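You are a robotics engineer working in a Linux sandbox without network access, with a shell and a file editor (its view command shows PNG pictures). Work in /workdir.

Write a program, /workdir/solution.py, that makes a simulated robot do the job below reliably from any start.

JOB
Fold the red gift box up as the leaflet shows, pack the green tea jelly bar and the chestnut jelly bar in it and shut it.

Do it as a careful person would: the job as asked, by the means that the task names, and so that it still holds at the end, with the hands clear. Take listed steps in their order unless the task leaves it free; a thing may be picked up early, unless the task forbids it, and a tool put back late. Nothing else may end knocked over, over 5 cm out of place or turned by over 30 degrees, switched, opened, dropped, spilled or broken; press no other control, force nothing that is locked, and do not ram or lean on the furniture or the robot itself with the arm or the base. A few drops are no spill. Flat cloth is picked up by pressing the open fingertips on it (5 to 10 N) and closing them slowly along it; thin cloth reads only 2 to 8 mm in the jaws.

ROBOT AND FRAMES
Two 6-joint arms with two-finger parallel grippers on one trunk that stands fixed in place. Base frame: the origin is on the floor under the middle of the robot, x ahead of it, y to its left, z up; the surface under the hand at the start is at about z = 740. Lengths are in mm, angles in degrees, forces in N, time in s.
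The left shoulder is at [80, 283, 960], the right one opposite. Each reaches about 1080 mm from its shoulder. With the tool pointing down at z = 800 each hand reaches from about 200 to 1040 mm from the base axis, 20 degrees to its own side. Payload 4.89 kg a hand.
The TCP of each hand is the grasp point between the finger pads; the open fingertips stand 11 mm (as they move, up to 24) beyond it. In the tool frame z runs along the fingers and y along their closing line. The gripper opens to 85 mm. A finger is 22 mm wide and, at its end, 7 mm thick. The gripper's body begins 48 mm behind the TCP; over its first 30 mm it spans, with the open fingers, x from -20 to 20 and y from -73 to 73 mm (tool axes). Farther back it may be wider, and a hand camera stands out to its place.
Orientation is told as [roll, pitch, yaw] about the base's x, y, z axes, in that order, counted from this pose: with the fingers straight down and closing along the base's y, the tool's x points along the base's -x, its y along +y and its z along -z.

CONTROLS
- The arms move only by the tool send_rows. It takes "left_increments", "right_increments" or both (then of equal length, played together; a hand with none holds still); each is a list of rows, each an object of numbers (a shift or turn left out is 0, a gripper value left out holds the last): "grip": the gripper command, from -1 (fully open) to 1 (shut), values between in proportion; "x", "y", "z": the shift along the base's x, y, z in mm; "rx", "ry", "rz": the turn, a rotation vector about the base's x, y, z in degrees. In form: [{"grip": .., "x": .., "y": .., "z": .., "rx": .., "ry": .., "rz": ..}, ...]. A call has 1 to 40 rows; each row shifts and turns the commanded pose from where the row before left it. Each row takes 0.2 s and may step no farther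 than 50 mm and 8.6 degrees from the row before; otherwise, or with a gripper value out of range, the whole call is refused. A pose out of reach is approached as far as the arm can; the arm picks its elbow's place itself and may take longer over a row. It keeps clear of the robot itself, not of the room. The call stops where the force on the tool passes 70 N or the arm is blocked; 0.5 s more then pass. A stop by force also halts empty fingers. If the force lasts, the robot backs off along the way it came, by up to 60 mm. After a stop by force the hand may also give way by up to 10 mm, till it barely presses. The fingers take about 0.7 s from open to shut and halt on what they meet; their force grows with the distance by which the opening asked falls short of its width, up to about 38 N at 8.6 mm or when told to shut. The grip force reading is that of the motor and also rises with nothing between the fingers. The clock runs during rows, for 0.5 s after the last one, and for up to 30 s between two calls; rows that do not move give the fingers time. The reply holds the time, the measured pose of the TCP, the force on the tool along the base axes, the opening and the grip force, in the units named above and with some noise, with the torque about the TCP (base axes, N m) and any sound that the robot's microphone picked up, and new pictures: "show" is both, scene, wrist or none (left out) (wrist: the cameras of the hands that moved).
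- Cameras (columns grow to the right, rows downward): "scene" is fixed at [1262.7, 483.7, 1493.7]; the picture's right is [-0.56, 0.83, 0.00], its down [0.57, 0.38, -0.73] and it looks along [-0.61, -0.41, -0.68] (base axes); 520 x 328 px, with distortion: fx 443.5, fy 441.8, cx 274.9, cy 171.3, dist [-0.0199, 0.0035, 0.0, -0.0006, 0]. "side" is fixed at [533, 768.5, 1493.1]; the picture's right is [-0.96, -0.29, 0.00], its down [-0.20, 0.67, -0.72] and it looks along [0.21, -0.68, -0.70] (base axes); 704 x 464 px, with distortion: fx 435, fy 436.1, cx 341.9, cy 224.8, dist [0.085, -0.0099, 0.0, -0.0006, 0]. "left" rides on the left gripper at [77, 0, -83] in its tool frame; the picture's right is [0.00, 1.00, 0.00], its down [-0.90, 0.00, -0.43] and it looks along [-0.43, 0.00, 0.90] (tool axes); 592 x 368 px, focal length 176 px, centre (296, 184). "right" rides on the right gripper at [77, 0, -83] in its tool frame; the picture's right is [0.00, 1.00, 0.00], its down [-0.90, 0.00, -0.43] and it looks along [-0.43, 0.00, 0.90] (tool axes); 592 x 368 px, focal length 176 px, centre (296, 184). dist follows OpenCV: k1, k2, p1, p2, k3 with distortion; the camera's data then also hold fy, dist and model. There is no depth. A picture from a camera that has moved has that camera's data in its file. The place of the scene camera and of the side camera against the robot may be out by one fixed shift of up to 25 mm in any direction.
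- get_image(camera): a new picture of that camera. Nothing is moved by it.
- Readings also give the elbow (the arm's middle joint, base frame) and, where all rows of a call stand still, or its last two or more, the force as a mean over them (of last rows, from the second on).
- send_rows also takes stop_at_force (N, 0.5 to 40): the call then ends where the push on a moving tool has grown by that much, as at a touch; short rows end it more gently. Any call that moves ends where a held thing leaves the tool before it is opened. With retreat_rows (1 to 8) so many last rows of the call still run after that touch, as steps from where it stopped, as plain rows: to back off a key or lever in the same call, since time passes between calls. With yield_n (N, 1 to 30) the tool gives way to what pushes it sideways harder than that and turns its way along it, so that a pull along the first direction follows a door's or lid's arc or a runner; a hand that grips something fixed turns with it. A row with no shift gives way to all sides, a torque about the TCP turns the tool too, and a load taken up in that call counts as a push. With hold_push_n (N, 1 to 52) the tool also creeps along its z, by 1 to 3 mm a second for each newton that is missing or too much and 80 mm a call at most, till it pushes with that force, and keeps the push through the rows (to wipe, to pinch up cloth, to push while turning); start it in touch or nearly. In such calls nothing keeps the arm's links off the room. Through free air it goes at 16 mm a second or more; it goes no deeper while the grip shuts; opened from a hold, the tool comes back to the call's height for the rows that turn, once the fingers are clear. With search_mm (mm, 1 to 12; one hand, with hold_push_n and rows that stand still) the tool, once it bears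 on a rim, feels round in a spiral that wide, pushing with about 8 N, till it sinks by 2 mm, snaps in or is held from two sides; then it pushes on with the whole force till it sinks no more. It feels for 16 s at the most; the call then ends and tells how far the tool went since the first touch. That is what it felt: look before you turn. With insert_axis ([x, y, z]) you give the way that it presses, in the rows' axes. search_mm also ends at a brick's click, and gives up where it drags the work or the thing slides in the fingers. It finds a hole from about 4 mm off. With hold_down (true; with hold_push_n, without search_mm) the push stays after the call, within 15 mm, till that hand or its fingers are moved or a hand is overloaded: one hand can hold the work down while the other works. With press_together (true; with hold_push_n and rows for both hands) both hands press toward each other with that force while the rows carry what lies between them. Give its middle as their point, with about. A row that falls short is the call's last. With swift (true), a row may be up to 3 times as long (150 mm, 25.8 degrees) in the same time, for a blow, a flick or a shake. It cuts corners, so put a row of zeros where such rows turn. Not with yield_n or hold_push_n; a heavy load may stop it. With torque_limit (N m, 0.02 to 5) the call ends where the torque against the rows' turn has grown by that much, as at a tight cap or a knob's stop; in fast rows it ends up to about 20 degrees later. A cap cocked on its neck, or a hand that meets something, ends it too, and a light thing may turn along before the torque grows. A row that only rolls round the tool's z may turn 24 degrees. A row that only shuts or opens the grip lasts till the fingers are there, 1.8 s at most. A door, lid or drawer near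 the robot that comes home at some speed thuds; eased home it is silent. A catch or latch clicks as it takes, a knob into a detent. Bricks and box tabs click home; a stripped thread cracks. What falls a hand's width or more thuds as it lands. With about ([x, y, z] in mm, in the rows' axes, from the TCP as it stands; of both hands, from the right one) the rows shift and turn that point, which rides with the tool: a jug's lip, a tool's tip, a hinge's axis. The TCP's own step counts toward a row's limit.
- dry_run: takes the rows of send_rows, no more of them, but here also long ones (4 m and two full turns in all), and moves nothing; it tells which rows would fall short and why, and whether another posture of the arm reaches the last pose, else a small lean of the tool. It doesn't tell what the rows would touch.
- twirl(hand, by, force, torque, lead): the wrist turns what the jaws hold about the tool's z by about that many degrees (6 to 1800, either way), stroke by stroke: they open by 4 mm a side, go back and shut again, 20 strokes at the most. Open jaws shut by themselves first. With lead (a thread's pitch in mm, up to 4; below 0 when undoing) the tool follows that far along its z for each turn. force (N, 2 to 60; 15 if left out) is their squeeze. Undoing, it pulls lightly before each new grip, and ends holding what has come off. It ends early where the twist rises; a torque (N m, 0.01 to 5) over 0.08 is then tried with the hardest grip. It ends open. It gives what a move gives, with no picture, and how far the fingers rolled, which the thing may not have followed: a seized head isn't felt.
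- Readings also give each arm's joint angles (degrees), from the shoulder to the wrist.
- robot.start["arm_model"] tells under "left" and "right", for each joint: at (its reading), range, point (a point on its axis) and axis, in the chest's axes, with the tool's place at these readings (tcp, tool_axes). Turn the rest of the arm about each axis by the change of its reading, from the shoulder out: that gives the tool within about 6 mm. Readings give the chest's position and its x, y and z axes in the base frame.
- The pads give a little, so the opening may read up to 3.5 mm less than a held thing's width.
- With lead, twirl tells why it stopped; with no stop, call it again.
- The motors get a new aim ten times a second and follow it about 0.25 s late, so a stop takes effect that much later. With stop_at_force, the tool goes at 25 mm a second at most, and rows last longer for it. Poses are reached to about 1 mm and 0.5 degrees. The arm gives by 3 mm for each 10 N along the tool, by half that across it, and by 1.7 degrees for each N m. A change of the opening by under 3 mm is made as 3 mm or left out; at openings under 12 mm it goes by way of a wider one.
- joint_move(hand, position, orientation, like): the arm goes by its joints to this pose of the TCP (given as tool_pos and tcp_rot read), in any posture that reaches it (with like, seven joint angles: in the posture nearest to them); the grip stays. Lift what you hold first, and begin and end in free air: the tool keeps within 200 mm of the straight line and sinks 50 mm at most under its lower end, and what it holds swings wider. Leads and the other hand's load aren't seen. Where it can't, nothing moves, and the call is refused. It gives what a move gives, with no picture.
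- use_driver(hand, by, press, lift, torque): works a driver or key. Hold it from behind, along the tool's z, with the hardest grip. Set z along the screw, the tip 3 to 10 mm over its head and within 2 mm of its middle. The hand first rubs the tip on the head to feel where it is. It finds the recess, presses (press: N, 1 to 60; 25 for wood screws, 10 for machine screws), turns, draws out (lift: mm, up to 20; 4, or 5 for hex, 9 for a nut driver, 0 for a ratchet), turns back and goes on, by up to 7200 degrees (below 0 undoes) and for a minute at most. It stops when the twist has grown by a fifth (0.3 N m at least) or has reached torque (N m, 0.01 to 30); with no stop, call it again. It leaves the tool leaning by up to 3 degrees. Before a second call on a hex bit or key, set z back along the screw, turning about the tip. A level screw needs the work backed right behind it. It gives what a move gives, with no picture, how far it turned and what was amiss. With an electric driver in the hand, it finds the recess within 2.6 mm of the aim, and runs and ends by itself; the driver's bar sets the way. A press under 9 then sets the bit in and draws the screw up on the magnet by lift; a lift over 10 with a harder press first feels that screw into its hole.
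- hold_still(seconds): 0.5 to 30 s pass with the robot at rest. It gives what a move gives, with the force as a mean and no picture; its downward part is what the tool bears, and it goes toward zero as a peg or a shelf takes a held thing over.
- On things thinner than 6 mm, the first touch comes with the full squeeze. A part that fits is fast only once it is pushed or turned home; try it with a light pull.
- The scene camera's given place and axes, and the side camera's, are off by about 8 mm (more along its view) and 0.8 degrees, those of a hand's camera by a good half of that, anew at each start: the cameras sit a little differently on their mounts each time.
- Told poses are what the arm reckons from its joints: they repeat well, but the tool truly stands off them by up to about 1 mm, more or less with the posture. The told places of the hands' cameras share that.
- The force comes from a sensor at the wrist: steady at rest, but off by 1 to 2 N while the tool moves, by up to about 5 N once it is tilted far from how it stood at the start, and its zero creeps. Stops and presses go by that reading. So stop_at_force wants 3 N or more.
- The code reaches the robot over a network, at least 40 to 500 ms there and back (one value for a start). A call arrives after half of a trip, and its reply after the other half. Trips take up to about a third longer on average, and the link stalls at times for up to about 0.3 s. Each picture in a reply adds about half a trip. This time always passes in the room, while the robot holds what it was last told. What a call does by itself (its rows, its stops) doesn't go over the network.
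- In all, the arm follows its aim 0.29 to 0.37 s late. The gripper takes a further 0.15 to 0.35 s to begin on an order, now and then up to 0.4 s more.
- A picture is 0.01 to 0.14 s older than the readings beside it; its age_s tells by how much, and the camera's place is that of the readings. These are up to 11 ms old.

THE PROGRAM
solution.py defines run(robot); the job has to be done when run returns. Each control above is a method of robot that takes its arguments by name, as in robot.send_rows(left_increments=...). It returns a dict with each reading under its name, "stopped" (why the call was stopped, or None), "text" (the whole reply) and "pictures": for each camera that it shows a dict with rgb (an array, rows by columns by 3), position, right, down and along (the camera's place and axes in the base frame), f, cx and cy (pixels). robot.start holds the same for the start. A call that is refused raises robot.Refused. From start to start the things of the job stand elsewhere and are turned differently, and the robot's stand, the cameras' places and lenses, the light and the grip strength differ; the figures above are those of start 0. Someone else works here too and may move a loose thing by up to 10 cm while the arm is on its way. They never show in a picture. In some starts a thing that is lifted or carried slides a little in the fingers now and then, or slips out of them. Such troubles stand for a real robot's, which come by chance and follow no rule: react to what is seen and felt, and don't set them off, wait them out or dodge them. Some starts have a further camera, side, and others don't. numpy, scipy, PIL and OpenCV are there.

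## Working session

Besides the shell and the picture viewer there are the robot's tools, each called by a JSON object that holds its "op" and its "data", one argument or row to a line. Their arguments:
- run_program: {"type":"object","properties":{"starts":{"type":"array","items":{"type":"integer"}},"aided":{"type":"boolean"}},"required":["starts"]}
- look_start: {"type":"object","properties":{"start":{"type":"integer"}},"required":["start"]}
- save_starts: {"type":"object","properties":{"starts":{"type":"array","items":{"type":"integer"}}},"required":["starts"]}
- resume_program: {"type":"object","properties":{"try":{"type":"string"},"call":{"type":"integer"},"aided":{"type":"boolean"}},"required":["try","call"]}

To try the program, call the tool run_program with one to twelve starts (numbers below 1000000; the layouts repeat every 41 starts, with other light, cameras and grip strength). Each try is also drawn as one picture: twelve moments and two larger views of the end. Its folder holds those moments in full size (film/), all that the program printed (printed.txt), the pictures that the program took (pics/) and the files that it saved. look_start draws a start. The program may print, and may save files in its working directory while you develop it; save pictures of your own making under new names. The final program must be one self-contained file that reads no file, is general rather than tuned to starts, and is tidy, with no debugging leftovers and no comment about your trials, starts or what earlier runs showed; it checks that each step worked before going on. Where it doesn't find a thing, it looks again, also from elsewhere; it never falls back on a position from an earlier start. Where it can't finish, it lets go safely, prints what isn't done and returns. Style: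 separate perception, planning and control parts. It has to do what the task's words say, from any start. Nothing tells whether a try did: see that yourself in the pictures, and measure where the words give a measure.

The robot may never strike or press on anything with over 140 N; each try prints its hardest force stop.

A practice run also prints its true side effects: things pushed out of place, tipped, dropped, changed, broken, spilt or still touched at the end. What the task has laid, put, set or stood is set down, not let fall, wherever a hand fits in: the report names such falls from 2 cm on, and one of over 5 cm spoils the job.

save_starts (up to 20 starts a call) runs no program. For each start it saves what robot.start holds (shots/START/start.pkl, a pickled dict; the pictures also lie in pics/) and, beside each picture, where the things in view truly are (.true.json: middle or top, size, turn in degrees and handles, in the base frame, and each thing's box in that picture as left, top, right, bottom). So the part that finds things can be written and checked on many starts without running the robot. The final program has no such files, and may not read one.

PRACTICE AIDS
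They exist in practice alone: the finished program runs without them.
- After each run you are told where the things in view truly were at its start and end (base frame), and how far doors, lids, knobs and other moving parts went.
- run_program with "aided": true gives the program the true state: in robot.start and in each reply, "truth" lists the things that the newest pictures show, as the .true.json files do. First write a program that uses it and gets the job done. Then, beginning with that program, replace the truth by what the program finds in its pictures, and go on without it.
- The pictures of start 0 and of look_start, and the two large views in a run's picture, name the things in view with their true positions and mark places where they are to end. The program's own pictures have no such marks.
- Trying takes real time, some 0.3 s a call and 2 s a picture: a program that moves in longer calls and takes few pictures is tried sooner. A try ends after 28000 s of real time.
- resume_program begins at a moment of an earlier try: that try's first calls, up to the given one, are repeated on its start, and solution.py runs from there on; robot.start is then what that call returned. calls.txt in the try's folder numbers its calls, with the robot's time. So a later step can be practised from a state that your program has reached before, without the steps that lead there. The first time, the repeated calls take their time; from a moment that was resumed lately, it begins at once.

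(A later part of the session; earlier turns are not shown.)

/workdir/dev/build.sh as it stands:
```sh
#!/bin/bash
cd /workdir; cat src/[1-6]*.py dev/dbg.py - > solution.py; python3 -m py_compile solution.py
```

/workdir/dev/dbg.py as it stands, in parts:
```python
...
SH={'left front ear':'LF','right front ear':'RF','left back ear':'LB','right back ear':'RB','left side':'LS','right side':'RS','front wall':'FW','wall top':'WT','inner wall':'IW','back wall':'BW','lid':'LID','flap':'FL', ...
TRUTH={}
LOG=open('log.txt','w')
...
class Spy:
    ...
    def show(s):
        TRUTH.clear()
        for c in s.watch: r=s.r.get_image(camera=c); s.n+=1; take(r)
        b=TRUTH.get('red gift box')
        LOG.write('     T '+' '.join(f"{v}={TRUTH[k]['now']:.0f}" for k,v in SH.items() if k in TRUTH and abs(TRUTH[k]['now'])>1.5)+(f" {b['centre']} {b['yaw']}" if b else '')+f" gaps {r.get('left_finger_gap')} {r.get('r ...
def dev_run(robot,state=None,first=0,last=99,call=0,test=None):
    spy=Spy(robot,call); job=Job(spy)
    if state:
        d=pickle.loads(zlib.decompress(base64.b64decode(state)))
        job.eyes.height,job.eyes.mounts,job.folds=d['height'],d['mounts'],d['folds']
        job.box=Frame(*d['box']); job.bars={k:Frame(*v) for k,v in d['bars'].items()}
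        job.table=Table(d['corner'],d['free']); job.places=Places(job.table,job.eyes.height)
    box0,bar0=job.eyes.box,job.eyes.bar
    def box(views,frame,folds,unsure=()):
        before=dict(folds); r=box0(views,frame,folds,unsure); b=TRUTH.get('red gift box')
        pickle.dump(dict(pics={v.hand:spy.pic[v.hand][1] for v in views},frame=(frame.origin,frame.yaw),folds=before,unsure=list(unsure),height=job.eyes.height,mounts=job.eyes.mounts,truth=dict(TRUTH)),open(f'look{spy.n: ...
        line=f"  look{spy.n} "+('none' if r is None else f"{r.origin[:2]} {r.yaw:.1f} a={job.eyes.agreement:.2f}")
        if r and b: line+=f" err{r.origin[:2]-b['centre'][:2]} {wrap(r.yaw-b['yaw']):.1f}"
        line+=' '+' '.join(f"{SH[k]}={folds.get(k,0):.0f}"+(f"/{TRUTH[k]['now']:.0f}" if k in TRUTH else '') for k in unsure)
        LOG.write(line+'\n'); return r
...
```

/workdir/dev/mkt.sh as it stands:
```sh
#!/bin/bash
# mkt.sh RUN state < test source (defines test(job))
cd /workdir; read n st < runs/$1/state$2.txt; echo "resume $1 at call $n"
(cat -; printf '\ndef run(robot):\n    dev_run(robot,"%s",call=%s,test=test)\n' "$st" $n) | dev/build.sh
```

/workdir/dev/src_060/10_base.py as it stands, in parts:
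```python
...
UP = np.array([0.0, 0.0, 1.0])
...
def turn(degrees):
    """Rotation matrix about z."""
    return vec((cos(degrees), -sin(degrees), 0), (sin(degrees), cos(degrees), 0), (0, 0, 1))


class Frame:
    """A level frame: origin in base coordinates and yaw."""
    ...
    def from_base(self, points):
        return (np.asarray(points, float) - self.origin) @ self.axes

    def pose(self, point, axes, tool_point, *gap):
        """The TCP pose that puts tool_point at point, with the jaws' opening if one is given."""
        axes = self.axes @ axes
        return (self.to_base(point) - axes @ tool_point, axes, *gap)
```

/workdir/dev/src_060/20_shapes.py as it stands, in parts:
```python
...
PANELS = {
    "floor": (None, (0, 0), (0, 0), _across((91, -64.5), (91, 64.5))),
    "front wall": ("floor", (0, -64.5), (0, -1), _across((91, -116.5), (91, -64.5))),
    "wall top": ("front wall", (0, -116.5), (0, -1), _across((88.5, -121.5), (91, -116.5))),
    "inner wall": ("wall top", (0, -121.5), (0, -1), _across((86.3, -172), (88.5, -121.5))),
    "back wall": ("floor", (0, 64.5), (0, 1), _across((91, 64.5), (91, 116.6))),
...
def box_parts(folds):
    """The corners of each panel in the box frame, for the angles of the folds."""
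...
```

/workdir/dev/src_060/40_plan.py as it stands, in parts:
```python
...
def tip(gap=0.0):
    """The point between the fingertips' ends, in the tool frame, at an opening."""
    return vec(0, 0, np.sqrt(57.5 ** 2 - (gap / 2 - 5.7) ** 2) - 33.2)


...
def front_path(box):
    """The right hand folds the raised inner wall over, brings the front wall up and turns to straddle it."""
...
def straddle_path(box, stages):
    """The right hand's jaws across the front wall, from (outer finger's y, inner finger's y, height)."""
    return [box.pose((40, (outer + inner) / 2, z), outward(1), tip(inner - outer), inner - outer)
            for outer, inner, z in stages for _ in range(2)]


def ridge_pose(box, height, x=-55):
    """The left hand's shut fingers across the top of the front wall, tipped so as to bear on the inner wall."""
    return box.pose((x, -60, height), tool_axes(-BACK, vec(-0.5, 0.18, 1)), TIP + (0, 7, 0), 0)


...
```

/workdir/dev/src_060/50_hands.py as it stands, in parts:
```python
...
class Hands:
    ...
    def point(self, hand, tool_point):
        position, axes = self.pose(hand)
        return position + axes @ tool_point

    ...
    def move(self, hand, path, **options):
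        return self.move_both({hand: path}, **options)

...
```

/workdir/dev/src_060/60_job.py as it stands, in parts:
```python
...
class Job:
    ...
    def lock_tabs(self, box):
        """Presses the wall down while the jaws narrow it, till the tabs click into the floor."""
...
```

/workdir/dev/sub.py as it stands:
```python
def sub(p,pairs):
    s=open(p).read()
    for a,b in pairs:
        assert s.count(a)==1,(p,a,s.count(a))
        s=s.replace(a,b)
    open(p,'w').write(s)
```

```bash
cd /workdir; python3 - <<'E'
import sys; sys.path.insert(0,'dev')
from sub import sub
sub('dev/dbg.py',[('''{TRUTH[k]['now']:.0f}" for k,v in SH.items() if k in TRUTH and abs(TRUTH[k]['now'])>1.5)+''','''{TRUTH[k]['now']:.1f}" for k,v in SH.items() if k in TRUTH and abs(TRUTH[k]['now'])>1.5)+tab()+'''),
('def dev_run(','''def tab():
    if not all(k in TRUTH for k in ('front wall','wall top','inner wall')): return ''
    p=dict(zip(PANELS,box_parts({k:TRUTH[k]['now'] for k in ('front wall','wall top','inner wall')})))['right tab']
    m=(p[0]+p[4])/2; return f" tab y={m[1]:.2f} z={m[2]:.2f}"
def dev_run(''')])
E
cat > /tmp/t1.py <<'E'
def test(job):
    hands=job.hands; job.spy.watch=['left','right','scene','side']; job.spy.show()
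    pos,axes=hands.pose('left'); ref=ridge_pose(Frame((0,0,0),0),61)
    R=axes@ref[1].T; yaw=np.degrees(np.arctan2(R[1,0],R[0,0])); box=Frame(pos-turn(yaw)@ref[0],yaw)
    LOG.write(f'box {box.origin} {box.yaw} right at {box.from_base(hands.point("right",tip(7.5)))}\n')
    job.lock_tabs(box)
E
cat /tmp/t1.py | dev/mkt.sh 064_start1005 6
```

```text
resume 064_start1005 at call 160
```

{"op": "resume_program", "data": {
  "try": "060_start1005",
  "call": 175,
  "aided": true
}}

```text
start 1005: the program ran to its end; ended at 394 s after 154 calls; force stops 0; side effects: gift box front is still touched; gift box inner is still touched; picture: runs/065_start1005/film.png
truly, at the start (base frame, mm): red gift box middle [788.0, -35.0, 741.0], turned 38.0 degrees; green tea jelly bar middle [688.0, 282.0, 751.0], turned 104.0 degrees; red gift box inside top [787.0, -34.0, 742.0], turned 38.0 degrees; chestnut jelly bar middle [649.0, -288.0, 751.0], turned 174.0 degrees; red gift box lid flap middle [629.0, 171.0, 741.0], turned to -0.0 degrees (shut 90.0, open 0.0); red gift box left lid wing middle [592.0, 42.0, 741.0], turned to 0.0 degrees (shut 90.0, open 0.0); red gift box lid middle [679.0, 105.0, 741.0], turned to 0.0 degrees (shut 90.0, open 0.0); red gift box left front ear middle [752.0, -179.0, 741.0], turned to -0.0 degrees (shut 90.0, open 0.0); red gift box left side middle [695.0, -107.0, 741.0], turned to -0.0 degrees (shut 90.0, open 0.0); red gift box left back ear middle [641.0, -36.0, 741.0], turned to 0.0 degrees (shut 90.0, open 0.0); red gift box right lid wing middle [762.0, 173.0, 741.0], turned to 0.0 degrees (shut 90.0, open 0.0); red gift box back wall middle [733.0, 36.0, 741.0], turned to -0.0 degrees (shut 90.0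, open 0.0); red gift box right back ear middle [825.0, 107.0, 741.0], turned to 0.0 degrees (shut 90.0, open 0.0); red gift box front wall middle [843.0, -107.0, 741.0], turned to -0.0 degrees (shut 90.0, open 0.0); red gift box wall top middle [861.0, -130.0, 741.0], turned to -0.0 degrees (shut 90.0, open 0.0); red gift box inner wall middle [878.0, -152.0, 741.0], turned to -0.0 degrees (shut 90.0, open 0.0)
truly, at the end (base frame, mm): red gift box middle [651.0, 1.0, 741.0], turned -89.0 degrees; green tea jelly bar middle [676.0, 360.0, 751.0], turned 90.0 degrees; red gift box inside top [652.0, 1.0, 742.0], turned -89.0 degrees; chestnut jelly bar middle [621.0, -344.0, 751.0], turned 90.0 degrees; red gift box right front ear middle [589.0, -62.0, 767.0], turned to 89.5 degrees (shut 90.0, open 0.0); red gift box wall top middle [587.0, 0.0, 793.0], turned to 81.5 degrees (shut 90.0, open 0.0); red gift box inner wall middle [598.0, 0.0, 770.0], turned to 80.8 degrees (shut 90.0, open 0.0); red gift box front wall middle [586.0, 0.0, 767.0], turned to 88.8 degrees (shut 90.0, open 0.0); red gift box right side middle [652.0, -91.0, 767.0], turned to 88.8 degrees (shut 90.0, open 0.0); red gift box left side middle [649.0, 92.0, 767.0], turned to 88.8 degrees (shut 90.0, open 0.0); red gift box right back ear middle [714.0, -62.0, 767.0], turned to 88.9 degrees (shut 90.0, open 0.0); red gift box left back ear middle [712.0, 65.0, 767.0], turned to 89.2 degrees (shut 90.0, open 0.0); red gift box back wall middle [741.0, 2.0, 741.0], turned to -0.0 degrees (shut 90.0, open 0.0); red gift box lid middle [828.0, 3.0, 741.0], turned to 0.0 degrees (shut 90.0, open 0.0); red gift box right lid wing middle [833.0, -104.0, 741.0], turned to 0.3 degrees (shut 90.0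, open 0.0); red gift box left lid wing middle [830.0, 110.0, 741.0], turned to 0.3 degrees (shut 90.0, open 0.0)
truly, parts that move: red gift box lid flap turns from 90 (shut) to 0 (open) degrees: -0 at the start, -0 to -0 on the way, 0 at the end; red gift box left lid wing turns from 90 (shut) to 0 (open) degrees: 0 at the start, 0 to 0.4 on the way, 0.3 at the end; red gift box lid turns from 90 (shut) to 0 (open) degrees: 0 at the start, -0.3 to 0.2 on the way, 0 at the end; red gift box left front ear turns from 90 (shut) to 0 (open) degrees: -0 at the start, -32.3 to 139.3 on the way, 89.6 at the end; red gift box left side turns from 90 (shut) to 0 (open) degrees: -0 at the start, -0 to 89.9 on the way, 88.8 at the end; red gift box left back ear turns from 90 (shut) to 0 (open) degrees: 0 at the start, -33.8 to 89.9 on the way, 89.2 at the end; red gift box right lid wing turns from 90 (shut) to 0 (open) degrees: 0 at the start, 0 to 0.4 on the way, 0.3 at the end; red gift box back wall turns from 90 (shut) to 0 (open) degrees: -0 at the start, -0.1 to 0.3 on the way, -0 at the end
```

```bash
cd /workdir; grep -v get_image runs/065_start1005/log.txt | sed -E 's/LF=.*FW/FW/; s/(LW|RW)=[0-9.]+ //g; s/ gaps.*//; s/ g0.0\/[0-9.]+//' | cut -c1-190 | paste - - | cut -c1-250
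```

```text
     T FW=89.2 WT=95.2 IW=69.6 tab y=-45.85 z=2.18 [652.0, 1.0, 741.0] -89.0	box [650.5   0.4 740.2] -89.19028225951604 right at [ 39.7 -58.   26.4]
165 t=339.1 (l F[0.5, 0.0, -0.7]) r[3] [592.8, -40.2, 790.8] F[4.5, 0.0, 12.6] g13.3/18.2 	     T RF=89.6 LB=89.5 RB=89.3 LS=89.9 RS=89.9 FW=89.2 WT=95.2 IW=69.7 tab y=-45.94 z=2.16 [652.0, 1.0, 741.0] -89.0
170 t=341.1 l[4] [593.4, 59.0, 817.1] F[-1.2, 0.0, 6.1] (r F[5.2, 0.1, 12.6]) 	     T RF=89.6 LB=89.5 RB=89.3 LS=89.9 RS=89.9 FW=89.2 WT=95.2 IW=69.7 tab y=-45.94 z=2.16 [652.0, 1.0, 741.0] -89.0
175 t=342.8 l[2] [593.4, 59.2, 816.6] F[-2.7, 0.3, 12.0] (r F[5.3, 0.1, 12.2]) 	     T RF=89.6 LB=89.5 RB=89.3 LS=89.9 RS=89.9 FW=89.2 WT=95.1 IW=69.8 tab y=-45.94 z=2.17 [652.0, 1.0, 741.0] -89.0
180 t=344.4 l[2] [593.1, 59.1, 816.3] F[-3.6, 0.3, 16.5] (r F[5.9, -0.1, 11.9]) 	     T RF=89.6 LB=89.5 RB=89.3 LS=89.9 RS=89.9 FW=89.2 WT=95.1 IW=69.8 tab y=-45.94 z=2.17 [652.0, 1.0, 741.0] -89.0
185 t=346.3 (l F[-3.4, 0.3, 16.6]) r[3] [592.7, -40.3, 790.8] F[6.0, 2.2, 11.9] g13.3/34.7 	     T RF=89.6 LB=89.5 RB=89.3 LS=89.9 RS=89.9 FW=89.2 WT=94.7 IW=70.4 tab y=-46.11 z=2.15 [652.0, 1.0, 741.0] -89.0
190 t=347.9 l[2] [593.1, 59.1, 816.1] F[-4.1, 0.3, 19.3] (r F[6.1, 2.3, 11.3]) 	     T RF=89.6 LB=89.5 RB=89.3 LS=89.9 RS=89.9 FW=89.2 WT=94.6 IW=70.5 tab y=-46.11 z=2.16 [652.0, 1.0, 741.0] -89.0
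195 t=349.6 l[2] [593.2, 59.2, 816.0] F[-5.5, 0.5, 24.3] (r F[6.6, 1.9, 11.8]) 	     T RF=89.6 LB=89.5 RB=89.3 LS=89.9 RS=89.9 FW=89.2 WT=94.6 IW=70.6 tab y=-46.20 z=2.14 [652.0, 1.0, 741.0] -89.0
200 t=351.2 l[2] [593.2, 59.2, 815.9] F[-6.8, 0.7, 28.9] (r F[6.8, 2.3, 11.2]) 	     T RF=89.6 LB=89.5 RB=89.3 LS=89.9 RS=89.9 FW=89.2 WT=94.5 IW=70.6 tab y=-46.11 z=2.17 [652.0, 1.0, 741.0] -89.0
205 t=353.2 l[4] [592.9, 59.2, 824.6] F[-0.6, -0.5, -1.5] (r F[4.7, 1.4, 12.2]) 	     T RF=89.6 LB=89.5 RB=89.3 LS=89.9 RS=89.9 FW=89.2 WT=94.0 IW=71.3 tab y=-46.28 z=2.16 [652.0, 1.0, 741.0] -89.0
210 t=356.1 (l F[-0.4, -0.7, -1.4]) r[3] [592.4, -40.3, 790.8] F[-0.1, -0.3, 0.5] g14.3/2.2 	     T RF=89.6 LB=89.4 RB=89.1 LS=89.4 RS=89.4 FW=89.1 WT=91.5 IW=71.2 tab y=-44.01 z=3.10 [651.0, 1.0, 741.0] -89.0
215 t=358.9 (l F[-0.6, -0.7, -1.5]) r[3] [592.3, -40.2, 791.0] F[0.1, -0.1, 0.6] g11.9/20.4 	     T RF=89.6 LB=89.4 RB=89.1 LS=89.3 RS=89.3 FW=89.1 WT=87.1 IW=81.1 tab y=-48.85 z=2.15 [652.0, 1.0, 741.0] -89.0
220 t=360.9 l[4] [593.3, 59.3, 817.4] F[-2.0, -0.5, 7.0] (r F[0.5, -0.3, 0.1]) 	     T RF=89.6 LB=89.4 RB=89.1 LS=89.2 RS=89.3 FW=89.1 WT=86.9 IW=81.4 tab y=-48.94 z=2.15 [652.0, 1.0, 741.0] -89.0
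225 t=362.5 l[2] [593.3, 59.3, 817.0] F[-3.2, 0.2, 13.3] (r F[1.3, -0.5, -0.2]) 	     T RF=89.6 LB=89.3 RB=89.1 LS=89.2 RS=89.2 FW=89.1 WT=86.9 IW=81.4 tab y=-48.94 z=2.15 [652.0, 1.0, 741.0] -89.0
230 t=364.1 l[2] [593.3, 59.3, 816.9] F[-4.4, 0.0, 16.5] (r F[1.6, -0.6, 0.6]) 	     T RF=89.6 LB=89.3 RB=89.1 LS=89.2 RS=89.2 FW=89.1 WT=86.9 IW=81.4 tab y=-48.94 z=2.15 [652.0, 1.0, 741.0] -89.0
235 t=366.0 (l F[-3.7, -0.1, 17.0]) r[3] [592.1, -40.3, 790.9] F[0.5, -0.2, 0.3] g11.6/34.9 	     T RF=89.6 LB=89.3 RB=89.1 LS=89.0 RS=89.0 FW=89.1 WT=85.6 IW=83.3 tab y=-49.49 z=2.15 [652.0, 1.0, 741.0] -89.0
240 t=367.6 l[2] [593.3, 59.4, 816.9] F[-4.7, 0.2, 19.2] (r F[0.5, 0.2, 0.2]) 	     T RF=89.6 LB=89.3 RB=89.1 LS=89.0 RS=89.0 FW=89.1 WT=85.6 IW=83.4 tab y=-49.57 z=2.13 [652.0, 1.0, 741.0] -89.0
245 t=369.2 l[2] [593.3, 59.4, 816.7] F[-5.9, 0.6, 23.7] (r F[1.4, -0.2, 0.4]) 	     T RF=89.6 LB=89.3 RB=89.1 LS=89.0 RS=89.0 FW=89.1 WT=85.5 IW=83.4 tab y=-49.49 z=2.15 [652.0, 1.0, 741.0] -89.0
250 t=370.9 l[2] [593.4, 59.4, 816.6] F[-7.2, 1.0, 28.8] (r F[1.5, 0.1, 0.5]) 	     T RF=89.6 LB=89.3 RB=89.1 LS=89.0 RS=89.0 FW=89.1 WT=85.5 IW=83.5 tab y=-49.58 z=2.14 [652.0, 1.0, 741.0] -89.0
255 t=373.1 l[4] [593.4, 59.6, 824.3] F[0.1, -0.7, -1.0] (r F[-0.6, -0.2, 1.7]) 	     T RF=89.6 LB=89.3 RB=89.1 LS=89.0 RS=89.0 FW=89.1 WT=83.1 IW=87.0 tab y=-50.58 z=2.15 [653.0, 1.0, 741.0] -89.0
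260 t=375.3 (l F[0.3, -0.2, -1.4]) r[3] [592.5, -40.3, 790.7] F[-0.3, 0.1, 0.7] g14.3/2.0 	     T RF=89.6 LB=89.3 RB=89.0 LS=88.8 RS=88.8 FW=88.9 WT=82.6 IW=80.4 tab y=-44.34 z=3.86 [651.0, 1.0, 741.0] -89.0
265 t=377.5 (l F[0.1, -0.4, -1.3]) r[3] [592.5, -40.3, 790.6] F[0.1, -0.2, 0.2] g11.2/6.8 	     T RF=89.6 LB=89.3 RB=89.0 LS=88.9 RS=88.9 FW=89.1 WT=83.2 IW=86.8 tab y=-50.49 z=2.16 [652.0, 1.0, 741.0] -89.0
270 t=379.5 l[4] [593.3, 59.3, 817.3] F[-1.8, 0.7, 7.8] (r F[0.3, -0.5, 0.3]) 	     T RF=89.6 LB=89.3 RB=89.0 LS=88.9 RS=88.9 FW=89.2 WT=83.2 IW=86.9 tab y=-50.58 z=2.11 [652.0, 1.0, 741.0] -89.0
275 t=381.1 l[2] [593.3, 59.4, 817.0] F[-3.2, 0.6, 13.6] (r F[0.7, -0.2, 0.5]) 	     T RF=89.6 LB=89.3 RB=89.0 LS=88.9 RS=88.9 FW=89.2 WT=83.2 IW=86.9 tab y=-50.58 z=2.11 [652.0, 1.0, 741.0] -89.0
280 t=382.7 l[2] [593.3, 59.4, 816.8] F[-4.6, 1.0, 18.9] (r F[1.0, -0.5, 0.5]) 	     T RF=89.6 LB=89.3 RB=89.0 LS=88.9 RS=88.9 FW=89.2 WT=83.2 IW=86.9 tab y=-50.58 z=2.11 [652.0, 1.0, 741.0] -89.0
285 t=384.7 (l F[-4.2, 0.9, 18.9]) r[3] [592.4, -40.3, 790.4] F[1.6, -0.1, 0.3] g11.2/17.3 	     T RF=89.6 LB=89.3 RB=89.0 LS=88.9 RS=88.9 FW=89.2 WT=83.2 IW=86.9 tab y=-50.58 z=2.11 [652.0, 1.0, 741.0] -89.0
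290 t=386.3 l[2] [593.5, 59.4, 816.9] F[-5.1, 0.9, 21.6] (r F[2.0, -0.3, 0.6]) 	     T RF=89.6 LB=89.2 RB=89.0 LS=88.9 RS=88.9 FW=89.2 WT=83.2 IW=86.9 tab y=-50.58 z=2.11 [652.0, 1.0, 741.0] -89.0
295 t=387.9 l[2] [593.5, 59.4, 816.9] F[-5.5, 1.4, 23.8] (r F[1.9, 0.4, 0.5]) 	     T RF=89.6 LB=89.2 RB=89.0 LS=88.9 RS=88.9 FW=89.2 WT=83.2 IW=86.9 tab y=-50.58 z=2.11 [652.0, 1.0, 741.0] -89.0
300 t=389.5 l[2] [593.6, 59.5, 816.8] F[-6.9, 1.8, 28.6] (r F[2.3, -0.2, 0.8]) 	     T RF=89.6 LB=89.2 RB=89.0 LS=88.9 RS=88.9 FW=89.2 WT=83.2 IW=86.9 tab y=-50.58 z=2.11 [652.0, 1.0, 741.0] -89.0
305 t=391.5 l[4] [593.4, 59.5, 824.5] F[-0.3, -0.6, -0.5] (r F[-0.2, -0.2, 1.0]) 	     T RF=89.6 LB=89.2 RB=89.0 LS=88.9 RS=88.9 FW=89.2 WT=82.7 IW=87.7 tab y=-50.85 z=2.11 [652.0, 1.0, 741.0] -89.0
310 t=393.5 (l F[-0.3, -0.8, -0.3]) r[3] [592.4, -40.3, 790.6] F[0.1, 0.0, 0.5] g15.0/1.7 	     T RF=89.5 LB=89.2 RB=88.9 LS=88.8 RS=88.8 FW=88.8 WT=81.5 IW=80.8 tab y=-43.75 z=4.20 [651.0, 1.0, 741.0] -89.0
```

```bash
cd /workdir; cat > /tmp/t1.py <<'E'
def test(job):
    hands=job.hands; job.spy.watch=['left','right','scene','side']; job.spy.show()
    pos,axes=hands.pose('right'); ref=front_path(Frame((0,0,0),0))[-1]
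    R=axes@ref[1].T; yaw=np.degrees(np.arctan2(R[1,0],R[0,0])); box=Frame(pos-turn(yaw)@ref[0],yaw); box.origin[2]=job.eyes.height
    LOG.write(f'box {box.origin} {box.yaw}\n')
    hands.move("right", straddle_path(box, [(-73, -28, 52)]), step=6)
    hands.move("right", straddle_path(box, [(-65.5, -27, 45), (-65.5, -32, 30)]), step=6)
    here, axes = hands.aim["left"]
    hands.move("left", [(here + 95 * UP, axes), ridge_pose(box, 125, -100)], settle=True)
    for stage in [(-65.5, -36, 20), (-65.5, -40, 14), (-65.5, -46, 14), (-65.5, -52, 14), (-65.5, -58, 15)]:
        hands.move("right", straddle_path(box, [stage]), step=6)
    hands.move("left", [ridge_pose(box, 75), ridge_pose(box, 61)], settle=True)
    job.lock_tabs(box)
E
cat /tmp/t1.py | dev/mkt.sh 064_start1005 6
```

```text
resume 064_start1005 at call 160
```

{"op": "resume_program", "data": {
  "try": "060_start1005",
  "call": 169,
  "aided": true
}}

```text
start 1005: the program ran to its end; ended at 353 s after 64 calls; force stops 0; side effects: gift box front is still touched; gift box roll is still touched; gift box inner is still touched; picture: runs/066_start1005/film.png
truly, at the start (base frame, mm): red gift box middle [788.0, -35.0, 741.0], turned 38.0 degrees; green tea jelly bar middle [688.0, 282.0, 751.0], turned 104.0 degrees; red gift box inside top [787.0, -34.0, 742.0], turned 38.0 degrees; chestnut jelly bar middle [649.0, -288.0, 751.0], turned 174.0 degrees; red gift box lid flap middle [629.0, 171.0, 741.0], turned to -0.0 degrees (shut 90.0, open 0.0); red gift box left lid wing middle [592.0, 42.0, 741.0], turned to 0.0 degrees (shut 90.0, open 0.0); red gift box lid middle [679.0, 105.0, 741.0], turned to 0.0 degrees (shut 90.0, open 0.0); red gift box left front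 ear middle [752.0, -179.0, 741.0], turned to -0.0 degrees (shut 90.0, open 0.0); red gift box left side middle [695.0, -107.0, 741.0], turned to -0.0 degrees (shut 90.0, open 0.0); red gift box left back ear middle [641.0, -36.0, 741.0], turned to 0.0 degrees (shut 90.0, open 0.0); red gift box right lid wing middle [762.0, 173.0, 741.0], turned to 0.0 degrees (shut 90.0, open 0.0); red gift box back wall middle [733.0, 36.0, 741.0], turned to -0.0 degrees (shut 90.0, open 0.0); red gift box right back ear middle [825.0, 107.0, 741.0], turned to 0.0 degrees (shut 90.0, open 0.0); red gift box front wall middle [843.0, -107.0, 741.0], turned to -0.0 degrees (shut 90.0, open 0.0); red gift box wall top middle [861.0, -130.0, 741.0], turned to -0.0 degrees (shut 90.0, open 0.0); red gift box inner wall middle [878.0, -152.0, 741.0], turned to -0.0 degrees (shut 90.0, open 0.0)
truly, at the end (base frame, mm): red gift box middle [652.0, 0.0, 741.0], turned -89.0 degrees; green tea jelly bar middle [676.0, 360.0, 751.0], turned 90.0 degrees; red gift box inside top [653.0, 0.0, 742.0], turned -89.0 degrees; chestnut jelly bar middle [621.0, -344.0, 751.0], turned 90.0 degrees; red gift box right front ear middle [590.0, -63.0, 767.0], turned to 89.6 degrees (shut 90.0, open 0.0); red gift box inner wall middle [592.0, -1.0, 768.0], turned to 92.7 degrees (shut 90.0, open 0.0); red gift box front wall middle [587.0, -1.0, 767.0], turned to 90.0 degrees (shut 90.0, open 0.0); red gift box wall top middle [590.0, -1.0, 793.0], turned to 87.9 degrees (shut 90.0, open 0.0); red gift box right side middle [653.0, -91.0, 767.0], turned to 89.2 degrees (shut 90.0, open 0.0); red gift box left side middle [651.0, 91.0, 767.0], turned to 89.2 degrees (shut 90.0, open 0.0); red gift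 box right back ear middle [715.0, -63.0, 767.0], turned to 89.0 degrees (shut 90.0, open 0.0); red gift box left back ear middle [714.0, 64.0, 767.0], turned to 89.2 degrees (shut 90.0, open 0.0); red gift box back wall middle [743.0, 1.0, 741.0], turned to -0.0 degrees (shut 90.0, open 0.0); red gift box lid middle [830.0, 2.0, 741.0], turned to 0.0 degrees (shut 90.0, open 0.0); red gift box left lid wing middle [832.0, 110.0, 741.0], turned to 0.3 degrees (shut 90.0, open 0.0); red gift box right lid wing middle [834.0, -105.0, 741.0], turned to 0.3 degrees (shut 90.0, open 0.0)
truly, parts that move: red gift box lid flap turns from 90 (shut) to 0 (open) degrees: -0 at the start, -0 to -0 on the way, 0 at the end; red gift box left lid wing turns from 90 (shut) to 0 (open) degrees: 0 at the start, 0 to 0.4 on the way, 0.3 at the end; red gift box lid turns from 90 (shut) to 0 (open) degrees: 0 at the start, -0.3 to 0.2 on the way, 0 at the end; red gift box left front ear turns from 90 (shut) to 0 (open) degrees: -0 at the start, -32.3 to 139.3 on the way, 92.3 at the end; red gift box left side turns from 90 (shut) to 0 (open) degrees: -0 at the start, -0 to 90 on the way, 89.2 at the end; red gift box left back ear turns from 90 (shut) to 0 (open) degrees: 0 at the start, -33.8 to 89.9 on the way, 89.2 at the end; red gift box right lid wing turns from 90 (shut) to 0 (open) degrees: 0 at the start, 0 to 0.4 on the way, 0.3 at the end; red gift box back wall turns from 90 (shut) to 0 (open) degrees: -0 at the start, -0.4 to 0.3 on the way, -0 at the end
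```

```bash
cd /workdir; cat > dev/lg.sh <<'E'
grep -v get_image runs/$1/log.txt | sed -E 's/ +T .*FW/ FW/; s/(LW|RW)=[0-9.]+ //g; s/ gaps.*//; s/ g0.0\/[0-9.]+//; s/stopped in row ([0-9]+) \(([a-z]+) hand\): the held thing left the tool.*one/LEFT-TOOL \1/' | awk '/^ FW/{print p $0; p=""; next} {if(p)print p; p=$0} END{print p}' | cut -c1-220
E
chmod +x dev/lg.sh; dev/lg.sh 066_start1005
```

```text
 FW=89.8 WT=49.1 IW=31.4 tab y=-9.46 z=64.83 [653.0, 0.0, 741.0] -89.0
box [650.9   0.5 740.2] -89.1
165 t=327.5 (l F[0.2, -0.4, 24.1]) r[3] [601.0, -40.2, 814.9] F[1.0, 0.1, 4.0] g46.2/1.1  FW=90.0 WT=55.8 IW=38.7 tab y=-8.33 z=51.46 [653.0, 0.0, 741.0] -89.0
170 t=330.1 (l F[0.1, -0.6, 23.7]) r[7] [603.0, -40.8, 793.5] F[0.3, -0.2, 2.8] g33.7/0.7  FW=90.2 WT=87.9 IW=42.1 tab y=-19.45 z=19.22 [653.0, 0.0, 741.0] -89.0
175 t=334.6 l[16] [590.4, 104.6, 877.2] F[0.5, 0.1, -0.9] (r F[-0.2, -0.4, 2.1])  FW=88.9 WT=89.9 IW=40.2 tab y=-19.93 z=19.99 [652.0, 0.0, 741.0] -89.0
180 t=337.0 (l F[0.3, -0.5, -1.0]) r[3] [601.1, -40.4, 783.5] F[0.7, 0.5, 2.6] g29.9/0.4  FW=89.4 WT=99.7 IW=44.4 tab y=-29.06 z=10.00 [652.0, 0.0, 741.0] -89.0
185 t=338.8 (l F[0.3, -0.2, -0.7]) r[3] [599.4, -40.6, 777.8] F[-0.3, 0.5, 3.0] g26.5/1.4  FW=89.5 WT=100.0 IW=51.8 tab y=-34.95 z=6.14 [651.0, 0.0, 741.0] -89.0
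190 t=340.4 (l F[0.3, 0.0, -0.9]) r[2] [596.1, -40.8, 777.3] F[0.1, 0.9, 0.5] g20.1/2.2  FW=89.6 WT=100.1 IW=60.4 tab y=-42.17 z=2.82 [651.0, 0.0, 741.0] -89.0
195 t=342.6 (l F[0.3, -0.2, -0.4]) r[2] [593.2, -40.3, 777.4] F[0.3, 0.4, 0.9] g16.0/8.7  FW=89.1 WT=90.9 IW=75.7 tab y=-47.42 z=2.16 [651.0, 0.0, 741.0] -89.0
200 t=344.8 (l F[0.8, -0.2, -0.5]) r[2] [590.1, -40.8, 778.4] F[-0.1, 0.2, -0.1] g6.5/10.7  FW=89.7 WT=74.0 IW=106.3 tab y=-59.97 z=1.95 [652.0, 0.0, 742.0] -89.0
205 t=347.1 l[5] [593.4, 59.1, 825.5] F[0.7, -0.2, -0.6] (r F[-0.1, 0.4, -0.2])  FW=89.7 WT=74.2 IW=106.1 tab y=-59.97 z=1.94 [652.0, 1.0, 742.0] -89.0
210 t=348.9 (l F[0.6, -0.2, -0.4]) r[3] [590.1, -40.5, 778.2] F[0.0, 0.0, -0.2] g6.5/10.3  FW=89.7 WT=74.2 IW=106.1 tab y=-59.97 z=1.94 [652.0, 1.0, 742.0] -89.0
215 t=351.0 l[4] [593.4, 59.0, 817.9] F[-1.4, -0.1, 8.9] (r F[0.1, -0.4, -2.1])  FW=89.8 WT=77.0 IW=103.3 tab y=-59.90 z=1.69 [652.0, 0.0, 741.0] -89.0
220 t=352.6 l[2] [594.1, 58.7, 816.7] F[-2.5, 0.1, 13.2] (r F[1.2, 0.0, -2.4]) heard: click, click FW=90.0 WT=87.9 IW=92.7 tab y=-60.05 z=0.74 [652.0, 0.0, 741.0] -89.0
```

```bash
cd /workdir; sed -i 's/for stage in .*/for stage in [(-65.5, -36, 23), (-65.5, -44, 19), (-65.5, -52, 19), (-65.5, -58, 19)]:/' /tmp/t1.py; cat /tmp/t1.py | dev/mkt.sh 064_start1005 6
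```

```text
resume 064_start1005 at call 160
```

{"op": "resume_program", "data": {
  "try": "060_start1005",
  "call": 169,
  "aided": true
}}

```text
start 1005: the program ran to its end; ended at 351 s after 59 calls; force stops 0; side effects: gift box roll is still touched; gift box inner is still touched; picture: runs/067_start1005/film.png
truly, at the start (base frame, mm): red gift box middle [788.0, -35.0, 741.0], turned 38.0 degrees; green tea jelly bar middle [688.0, 282.0, 751.0], turned 104.0 degrees; red gift box inside top [787.0, -34.0, 742.0], turned 38.0 degrees; chestnut jelly bar middle [649.0, -288.0, 751.0], turned 174.0 degrees; red gift box lid flap middle [629.0, 171.0, 741.0], turned to -0.0 degrees (shut 90.0, open 0.0); red gift box left lid wing middle [592.0, 42.0, 741.0], turned to 0.0 degrees (shut 90.0, open 0.0); red gift box lid middle [679.0, 105.0, 741.0], turned to 0.0 degrees (shut 90.0, open 0.0); red gift box left front ear middle [752.0, -179.0, 741.0], turned to -0.0 degrees (shut 90.0, open 0.0); red gift box left side middle [695.0, -107.0, 741.0], turned to -0.0 degrees (shut 90.0, open 0.0); red gift box left back ear middle [641.0, -36.0, 741.0], turned to 0.0 degrees (shut 90.0, open 0.0); red gift box right lid wing middle [762.0, 173.0, 741.0], turned to 0.0 degrees (shut 90.0, open 0.0); red gift box back wall middle [733.0, 36.0, 741.0], turned to -0.0 degrees (shut 90.0, open 0.0); red gift box right back ear middle [825.0, 107.0, 741.0], turned to 0.0 degrees (shut 90.0, open 0.0); red gift box front wall middle [843.0, -107.0, 741.0], turned to -0.0 degrees (shut 90.0, open 0.0); red gift box wall top middle [861.0, -130.0, 741.0], turned to -0.0 degrees (shut 90.0, open 0.0); red gift box inner wall middle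 [878.0, -152.0, 741.0], turned to -0.0 degrees (shut 90.0, open 0.0)
truly, at the end (base frame, mm): red gift box middle [652.0, 0.0, 741.0], turned -89.0 degrees; green tea jelly bar middle [676.0, 360.0, 751.0], turned 90.0 degrees; red gift box inside top [653.0, 0.0, 742.0], turned -89.0 degrees; chestnut jelly bar middle [621.0, -344.0, 751.0], turned 90.0 degrees; red gift box right front ear middle [590.0, -63.0, 767.0], turned to 89.7 degrees (shut 90.0, open 0.0); red gift box wall top middle [589.0, -1.0, 793.0], turned to 88.4 degrees (shut 90.0, open 0.0); red gift box front wall middle [587.0, -1.0, 767.0], turned to 89.6 degrees (shut 90.0, open 0.0); red gift box left side middle [650.0, 91.0, 767.0], turned to 89.2 degrees (shut 90.0, open 0.0); red gift box right side middle [653.0, -91.0, 767.0], turned to 89.2 degrees (shut 90.0, open 0.0); red gift box right back ear middle [715.0, -63.0, 767.0], turned to 88.9 degrees (shut 90.0, open 0.0); red gift box left back ear middle [713.0, 65.0, 767.0], turned to 89.1 degrees (shut 90.0, open 0.0); red gift box back wall middle [742.0, 1.0, 741.0], turned to -0.0 degrees (shut 90.0, open 0.0); red gift box lid middle [829.0, 3.0, 741.0], turned to 0.0 degrees (shut 90.0, open 0.0); red gift box left lid wing middle [831.0, 110.0, 741.0], turned to 0.3 degrees (shut 90.0, open 0.0); red gift box right lid wing middle [834.0, -104.0, 741.0], turned to 0.3 degrees (shut 90.0, open 0.0); red gift box lid flap middle [912.0, 4.0, 741.0], turned to 0.0 degrees (shut 90.0, open 0.0)
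truly, parts that move: red gift box lid flap turns from 90 (shut) to 0 (open) degrees: -0 at the start, -0 to -0 on the way, 0 at the end; red gift box left lid wing turns from 90 (shut) to 0 (open) degrees: 0 at the start, 0 to 0.3 on the way, 0.3 at the end; red gift box lid turns from 90 (shut) to 0 (open) degrees: 0 at the start, -0.3 to 0.1 on the way, 0 at the end; red gift box left front ear turns from 90 (shut) to 0 (open) degrees: -0 at the start, -0 to 97.8 on the way, 92.1 at the end; red gift box left side turns from 90 (shut) to 0 (open) degrees: -0 at the start, -0 to 90 on the way, 89.2 at the end; red gift box left back ear turns from 90 (shut) to 0 (open) degrees: 0 at the start, 0 to 89.7 on the way, 89.1 at the end; red gift box right lid wing turns from 90 (shut) to 0 (open) degrees: 0 at the start, 0 to 0.3 on the way, 0.3 at the end; red gift box back wall turns from 90 (shut) to 0 (open) degrees: -0 at the start, -0.1 to 0.3 on the way, -0 at the end
```

```bash
cd /workdir; dev/lg.sh 067_start1005 | tail -n +6; sed -i 's/for stage in .*/for stage in [(-65.5, -36, 20), (-65.5, -42, 12), (-65.5, -47, 10), (-65.5, -52, 10), (-65.5, -58, 11)]:/' /tmp/t1.py; cat /tmp/t1.py | dev/mkt.sh 064_start1005 6
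```

```text
180 t=337.0 (l F[0.9, -0.5, -0.1]) r[3] [601.0, -40.6, 786.3] F[0.7, 0.4, 2.2] g29.9/0.7  FW=88.8 WT=98.3 IW=43.5 tab y=-27.49 z=11.78 [652.0, 0.0, 741.0] -89.0
185 t=338.6 (l F[0.6, -0.4, 0.0]) r[2] [597.2, -40.8, 782.9] F[0.5, 0.5, 2.1] g20.1/1.7  FW=89.1 WT=99.5 IW=58.0 tab y=-39.64 z=4.09 [653.0, 0.0, 741.0] -89.0
190 t=340.8 (l F[0.9, -0.6, 0.0]) r[2] [593.6, -41.0, 782.5] F[0.3, 0.4, 0.2] g16.0/6.9  FW=89.2 WT=98.4 IW=65.4 tab y=-45.01 z=2.16 [651.0, 0.0, 741.0] -89.0
195 t=342.9 (l F[0.8, -0.3, 0.3]) r[2] [590.2, -41.1, 782.5] F[0.3, 0.3, -0.1] g7.5/0.1 LEFT-TOOL 2 FW=89.5 WT=82.9 IW=96.2 tab y=-58.72 z=1.22 [652.0, 0.0, 741.0] -89.0
200 t=344.3 (l F[0.7, -0.6, 0.2]) r[1] [589.9, -40.0, 783.8] F[-0.2, 0.3, -0.3] g7.5/0.1  FW=89.5 WT=83.0 IW=96.2 tab y=-58.81 z=1.21 [652.0, 0.0, 741.0] -89.0
205 t=346.5 l[5] [593.9, 58.4, 825.3] F[0.1, -0.5, -0.2] (r F[-0.5, 0.1, -0.3])  FW=89.5 WT=83.2 IW=96.0 tab y=-58.81 z=1.20 [652.0, 0.0, 741.0] -89.0
210 t=348.4 (l F[0.2, -0.6, -0.1]) r[3] [590.0, -40.2, 783.7] F[-0.4, 0.3, -0.1] g7.5/0.1  FW=89.5 WT=83.2 IW=96.0 tab y=-58.81 z=1.20 [652.0, 0.0, 741.0] -89.0
215 t=350.4 l[4] [593.5, 59.4, 817.1] F[-0.9, -0.1, 5.7] (r F[-0.2, -0.3, 0.0]) heard: click, click FW=89.6 WT=88.4 IW=90.8 tab y=-58.77 z=0.73 [652.0, 0.0, 741.0] -89.0

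resume 064_start1005 at call 160
```

{"op": "resume_program", "data": {
  "try": "060_start1005",
  "call": 169,
  "aided": true
}}

```text
start 1005: the program ran to its end; ended at 371 s after 109 calls; force stops 0; side effects: gift box front is still touched; gift box roll is still touched; gift box inner is still touched; picture: runs/068_start1005/film.png
truly, at the start (base frame, mm): red gift box middle [788.0, -35.0, 741.0], turned 38.0 degrees; green tea jelly bar middle [688.0, 282.0, 751.0], turned 104.0 degrees; red gift box inside top [787.0, -34.0, 742.0], turned 38.0 degrees; chestnut jelly bar middle [649.0, -288.0, 751.0], turned 174.0 degrees; red gift box lid flap middle [629.0, 171.0, 741.0], turned to -0.0 degrees (shut 90.0, open 0.0); red gift box left lid wing middle [592.0, 42.0, 741.0], turned to 0.0 degrees (shut 90.0, open 0.0); red gift box lid middle [679.0, 105.0, 741.0], turned to 0.0 degrees (shut 90.0, open 0.0); red gift box left front ear middle [752.0, -179.0, 741.0], turned to -0.0 degrees (shut 90.0, open 0.0); red gift box left side middle [695.0, -107.0, 741.0], turned to -0.0 degrees (shut 90.0, open 0.0); red gift box left back ear middle [641.0, -36.0, 741.0], turned to 0.0 degrees (shut 90.0, open 0.0); red gift box right lid wing middle [762.0, 173.0, 741.0], turned to 0.0 degrees (shut 90.0, open 0.0); red gift box back wall middle [733.0, 36.0, 741.0], turned to -0.0 degrees (shut 90.0, open 0.0); red gift box right back ear middle [825.0, 107.0, 741.0], turned to 0.0 degrees (shut 90.0, open 0.0); red gift box front wall middle [843.0, -107.0, 741.0], turned to -0.0 degrees (shut 90.0, open 0.0); red gift box wall top middle [861.0, -130.0, 741.0], turned to -0.0 degrees (shut 90.0, open 0.0); red gift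 box inner wall middle [878.0, -152.0, 741.0], turned to -0.0 degrees (shut 90.0, open 0.0)
truly, at the end (base frame, mm): red gift box middle [652.0, 1.0, 741.0], turned -89.0 degrees; green tea jelly bar middle [676.0, 360.0, 751.0], turned 90.0 degrees; chestnut jelly bar middle [621.0, -344.0, 751.0], turned 90.0 degrees; red gift box right front ear middle [590.0, -62.0, 767.0], turned to 89.6 degrees (shut 90.0, open 0.0); red gift box inner wall middle [592.0, 0.0, 768.0], turned to 92.4 degrees (shut 90.0, open 0.0); red gift box front wall middle [587.0, 0.0, 767.0], turned to 89.9 degrees (shut 90.0, open 0.0); red gift box wall top middle [590.0, 0.0, 793.0], turned to 88.1 degrees (shut 90.0, open 0.0); red gift box right side middle [653.0, -91.0, 767.0], turned to 89.2 degrees (shut 90.0, open 0.0); red gift box left side middle [650.0, 92.0, 767.0], turned to 89.2 degrees (shut 90.0, open 0.0); red gift box right back ear middle [715.0, -62.0, 767.0], turned to 89.0 degrees (shut 90.0, open 0.0); red gift box left back ear middle [713.0, 65.0, 767.0], turned to 89.3 degrees (shut 90.0, open 0.0); red gift box back wall middle [743.0, 2.0, 741.0], turned to -0.0 degrees (shut 90.0, open 0.0); red gift box lid middle [830.0, 4.0, 741.0], turned to -0.0 degrees (shut 90.0, open 0.0); red gift box right lid wing middle [835.0, -103.0, 741.0], turned to 0.3 degrees (shut 90.0, open 0.0); red gift box left lid wing middle [831.0, 111.0, 741.0], turned to 0.3 degrees (shut 90.0, open 0.0); red gift box lid flap middle [912.0, 5.0, 741.0], turned to 0.0 degrees (shut 90.0, open 0.0)
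truly, parts that move: red gift box lid flap turns from 90 (shut) to 0 (open) degrees: -0 at the start, -0 to -0 on the way, 0 at the end; red gift box left lid wing turns from 90 (shut) to 0 (open) degrees: 0 at the start, 0 to 0.3 on the way, 0.3 at the end; red gift box lid turns from 90 (shut) to 0 (open) degrees: 0 at the start, -0.3 to 0.1 on the way, -0 at the end; red gift box left front ear turns from 90 (shut) to 0 (open) degrees: -0 at the start, -0 to 97.8 on the way, 92.2 at the end; red gift box left side turns from 90 (shut) to 0 (open) degrees: -0 at the start, -0 to 90 on the way, 89.2 at the end; red gift box left back ear turns from 90 (shut) to 0 (open) degrees: 0 at the start, 0 to 89.7 on the way, 89.3 at the end; red gift box right lid wing turns from 90 (shut) to 0 (open) degrees: 0 at the start, 0 to 0.3 on the way, 0.3 at the end; red gift box back wall turns from 90 (shut) to 0 (open) degrees: -0 at the start, -0.3 to 0.3 on the way, -0 at the end
```

```bash
cd /workdir; dev/lg.sh 068_start1005 | tail -n +6
```

```text
180 t=337.0 (l F[0.8, -0.1, -0.7]) r[3] [601.1, -40.5, 783.3] F[0.6, 0.3, 2.2] g29.9/0.6  FW=88.8 WT=98.1 IW=46.0 tab y=-29.14 z=10.50 [652.0, 0.0, 741.0] -89.0
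185 t=338.8 (l F[0.6, -0.2, -0.9]) r[3] [598.0, -40.5, 775.8] F[-0.7, 0.0, 2.7] g22.1/1.6  FW=89.3 WT=99.6 IW=58.9 tab y=-40.47 z=3.64 [652.0, 0.0, 741.0] -89.0
190 t=340.4 (l F[0.5, -0.2, -0.7]) r[2] [596.1, -40.5, 774.2] F[0.8, 0.2, 3.5] g18.7/2.1  FW=89.3 WT=99.6 IW=63.6 tab y=-44.50 z=2.19 [652.0, 1.0, 741.0] -89.0
195 t=342.6 (l F[0.8, -0.1, -0.7]) r[2] [593.6, -40.4, 774.2] F[1.3, 0.2, 3.9] g16.7/8.7  FW=89.2 WT=91.4 IW=74.9 tab y=-47.16 z=2.16 [651.0, 1.0, 741.0] -89.0
200 t=344.9 (l F[0.7, -0.3, -0.7]) r[2] [589.9, -40.5, 774.7] F[-0.6, 0.1, 3.4] g9.2/5.2  FW=89.5 WT=74.7 IW=101.7 tab y=-56.41 z=2.04 [650.0, 1.0, 741.0] -89.0
205 t=347.2 l[5] [593.9, 58.6, 825.8] F[0.0, -0.2, -0.6] (r F[-0.5, 0.9, 2.8])  FW=89.5 WT=74.7 IW=101.7 tab y=-56.41 z=2.04 [651.0, 1.0, 741.0] -89.0
210 t=349.0 (l F[0.2, -0.2, -0.6]) r[3] [590.0, -40.5, 774.7] F[-0.7, 0.3, 3.4] g9.2/5.1  FW=89.5 WT=74.7 IW=101.8 tab y=-56.50 z=2.04 [651.0, 1.0, 741.0] -89.0
215 t=351.2 l[4] [593.9, 58.6, 817.7] F[-0.4, -2.5, 8.0] (r F[0.3, 0.4, 3.3])  FW=89.5 WT=74.7 IW=101.8 tab y=-56.50 z=2.04 [651.0, 1.0, 741.0] -89.0
220 t=352.8 l[2] [594.1, 58.6, 817.5] F[-2.6, 0.2, 14.0] (r F[0.6, 0.4, 2.0])  FW=89.7 WT=74.4 IW=102.1 tab y=-56.50 z=2.03 [651.0, 1.0, 741.0] -89.0
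225 t=354.4 l[2] [594.1, 58.7, 817.3] F[-3.1, -2.3, 18.9] (r F[1.6, 0.6, 2.4])  FW=89.8 WT=74.3 IW=102.1 tab y=-56.41 z=2.03 [651.0, 1.0, 741.0] -89.0
230 t=356.7 (l F[-2.3, -2.5, 18.8]) r[3] [589.5, -40.5, 774.7] F[-0.4, 0.4, 0.8] g8.2/11.9  FW=90.1 WT=73.8 IW=104.4 tab y=-58.06 z=1.96 [651.0, 1.0, 741.0] -89.0
235 t=358.3 l[2] [594.3, 58.7, 817.3] F[-1.0, -1.6, 20.6] (r F[-1.1, 0.6, 0.7])  FW=90.0 WT=73.9 IW=104.4 tab y=-58.15 z=1.96 [651.0, 1.0, 741.0] -89.0
240 t=359.9 l[2] [594.7, 58.7, 817.3] F[-2.1, -1.7, 25.1] (r F[-0.5, 0.6, 0.6])  FW=90.5 WT=73.2 IW=105.0 tab y=-58.06 z=1.96 [651.0, 1.0, 741.0] -89.0
245 t=361.6 l[2] [594.7, 58.7, 817.2] F[-3.5, -1.0, 29.9] (r F[-0.2, 0.5, 0.9])  FW=90.5 WT=73.2 IW=105.0 tab y=-58.06 z=1.96 [651.0, 1.0, 741.0] -89.0
250 t=363.6 l[4] [594.1, 59.3, 824.0] F[0.2, -0.4, -1.4] (r F[0.1, 0.1, 0.5])  FW=89.7 WT=75.0 IW=105.3 tab y=-59.95 z=1.87 [652.0, 1.0, 741.0] -89.0
255 t=365.8 (l F[0.2, -0.3, -1.4]) r[3] [590.0, -40.5, 774.7] F[-0.1, 0.0, 0.5] g13.9/0.0  FW=89.6 WT=78.0 IW=101.0 tab y=-58.70 z=1.64 [651.0, 1.0, 741.0] -89.0
260 t=368.1 (l F[-0.3, -0.3, -1.3]) r[3] [590.0, -40.5, 774.7] F[-0.5, 0.5, 0.3] g6.5/1.5  FW=89.6 WT=79.2 IW=101.2 tab y=-59.96 z=1.52 [652.0, 1.0, 741.0] -89.0
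265 t=370.1 l[4] [593.7, 59.2, 817.2] F[-1.0, 0.1, 6.7] (r F[0.3, 0.2, -0.1]) heard: click, click FW=89.9 WT=88.1 IW=92.4 tab y=-59.96 z=0.73 [652.0, 1.0, 741.0] -89.0
```

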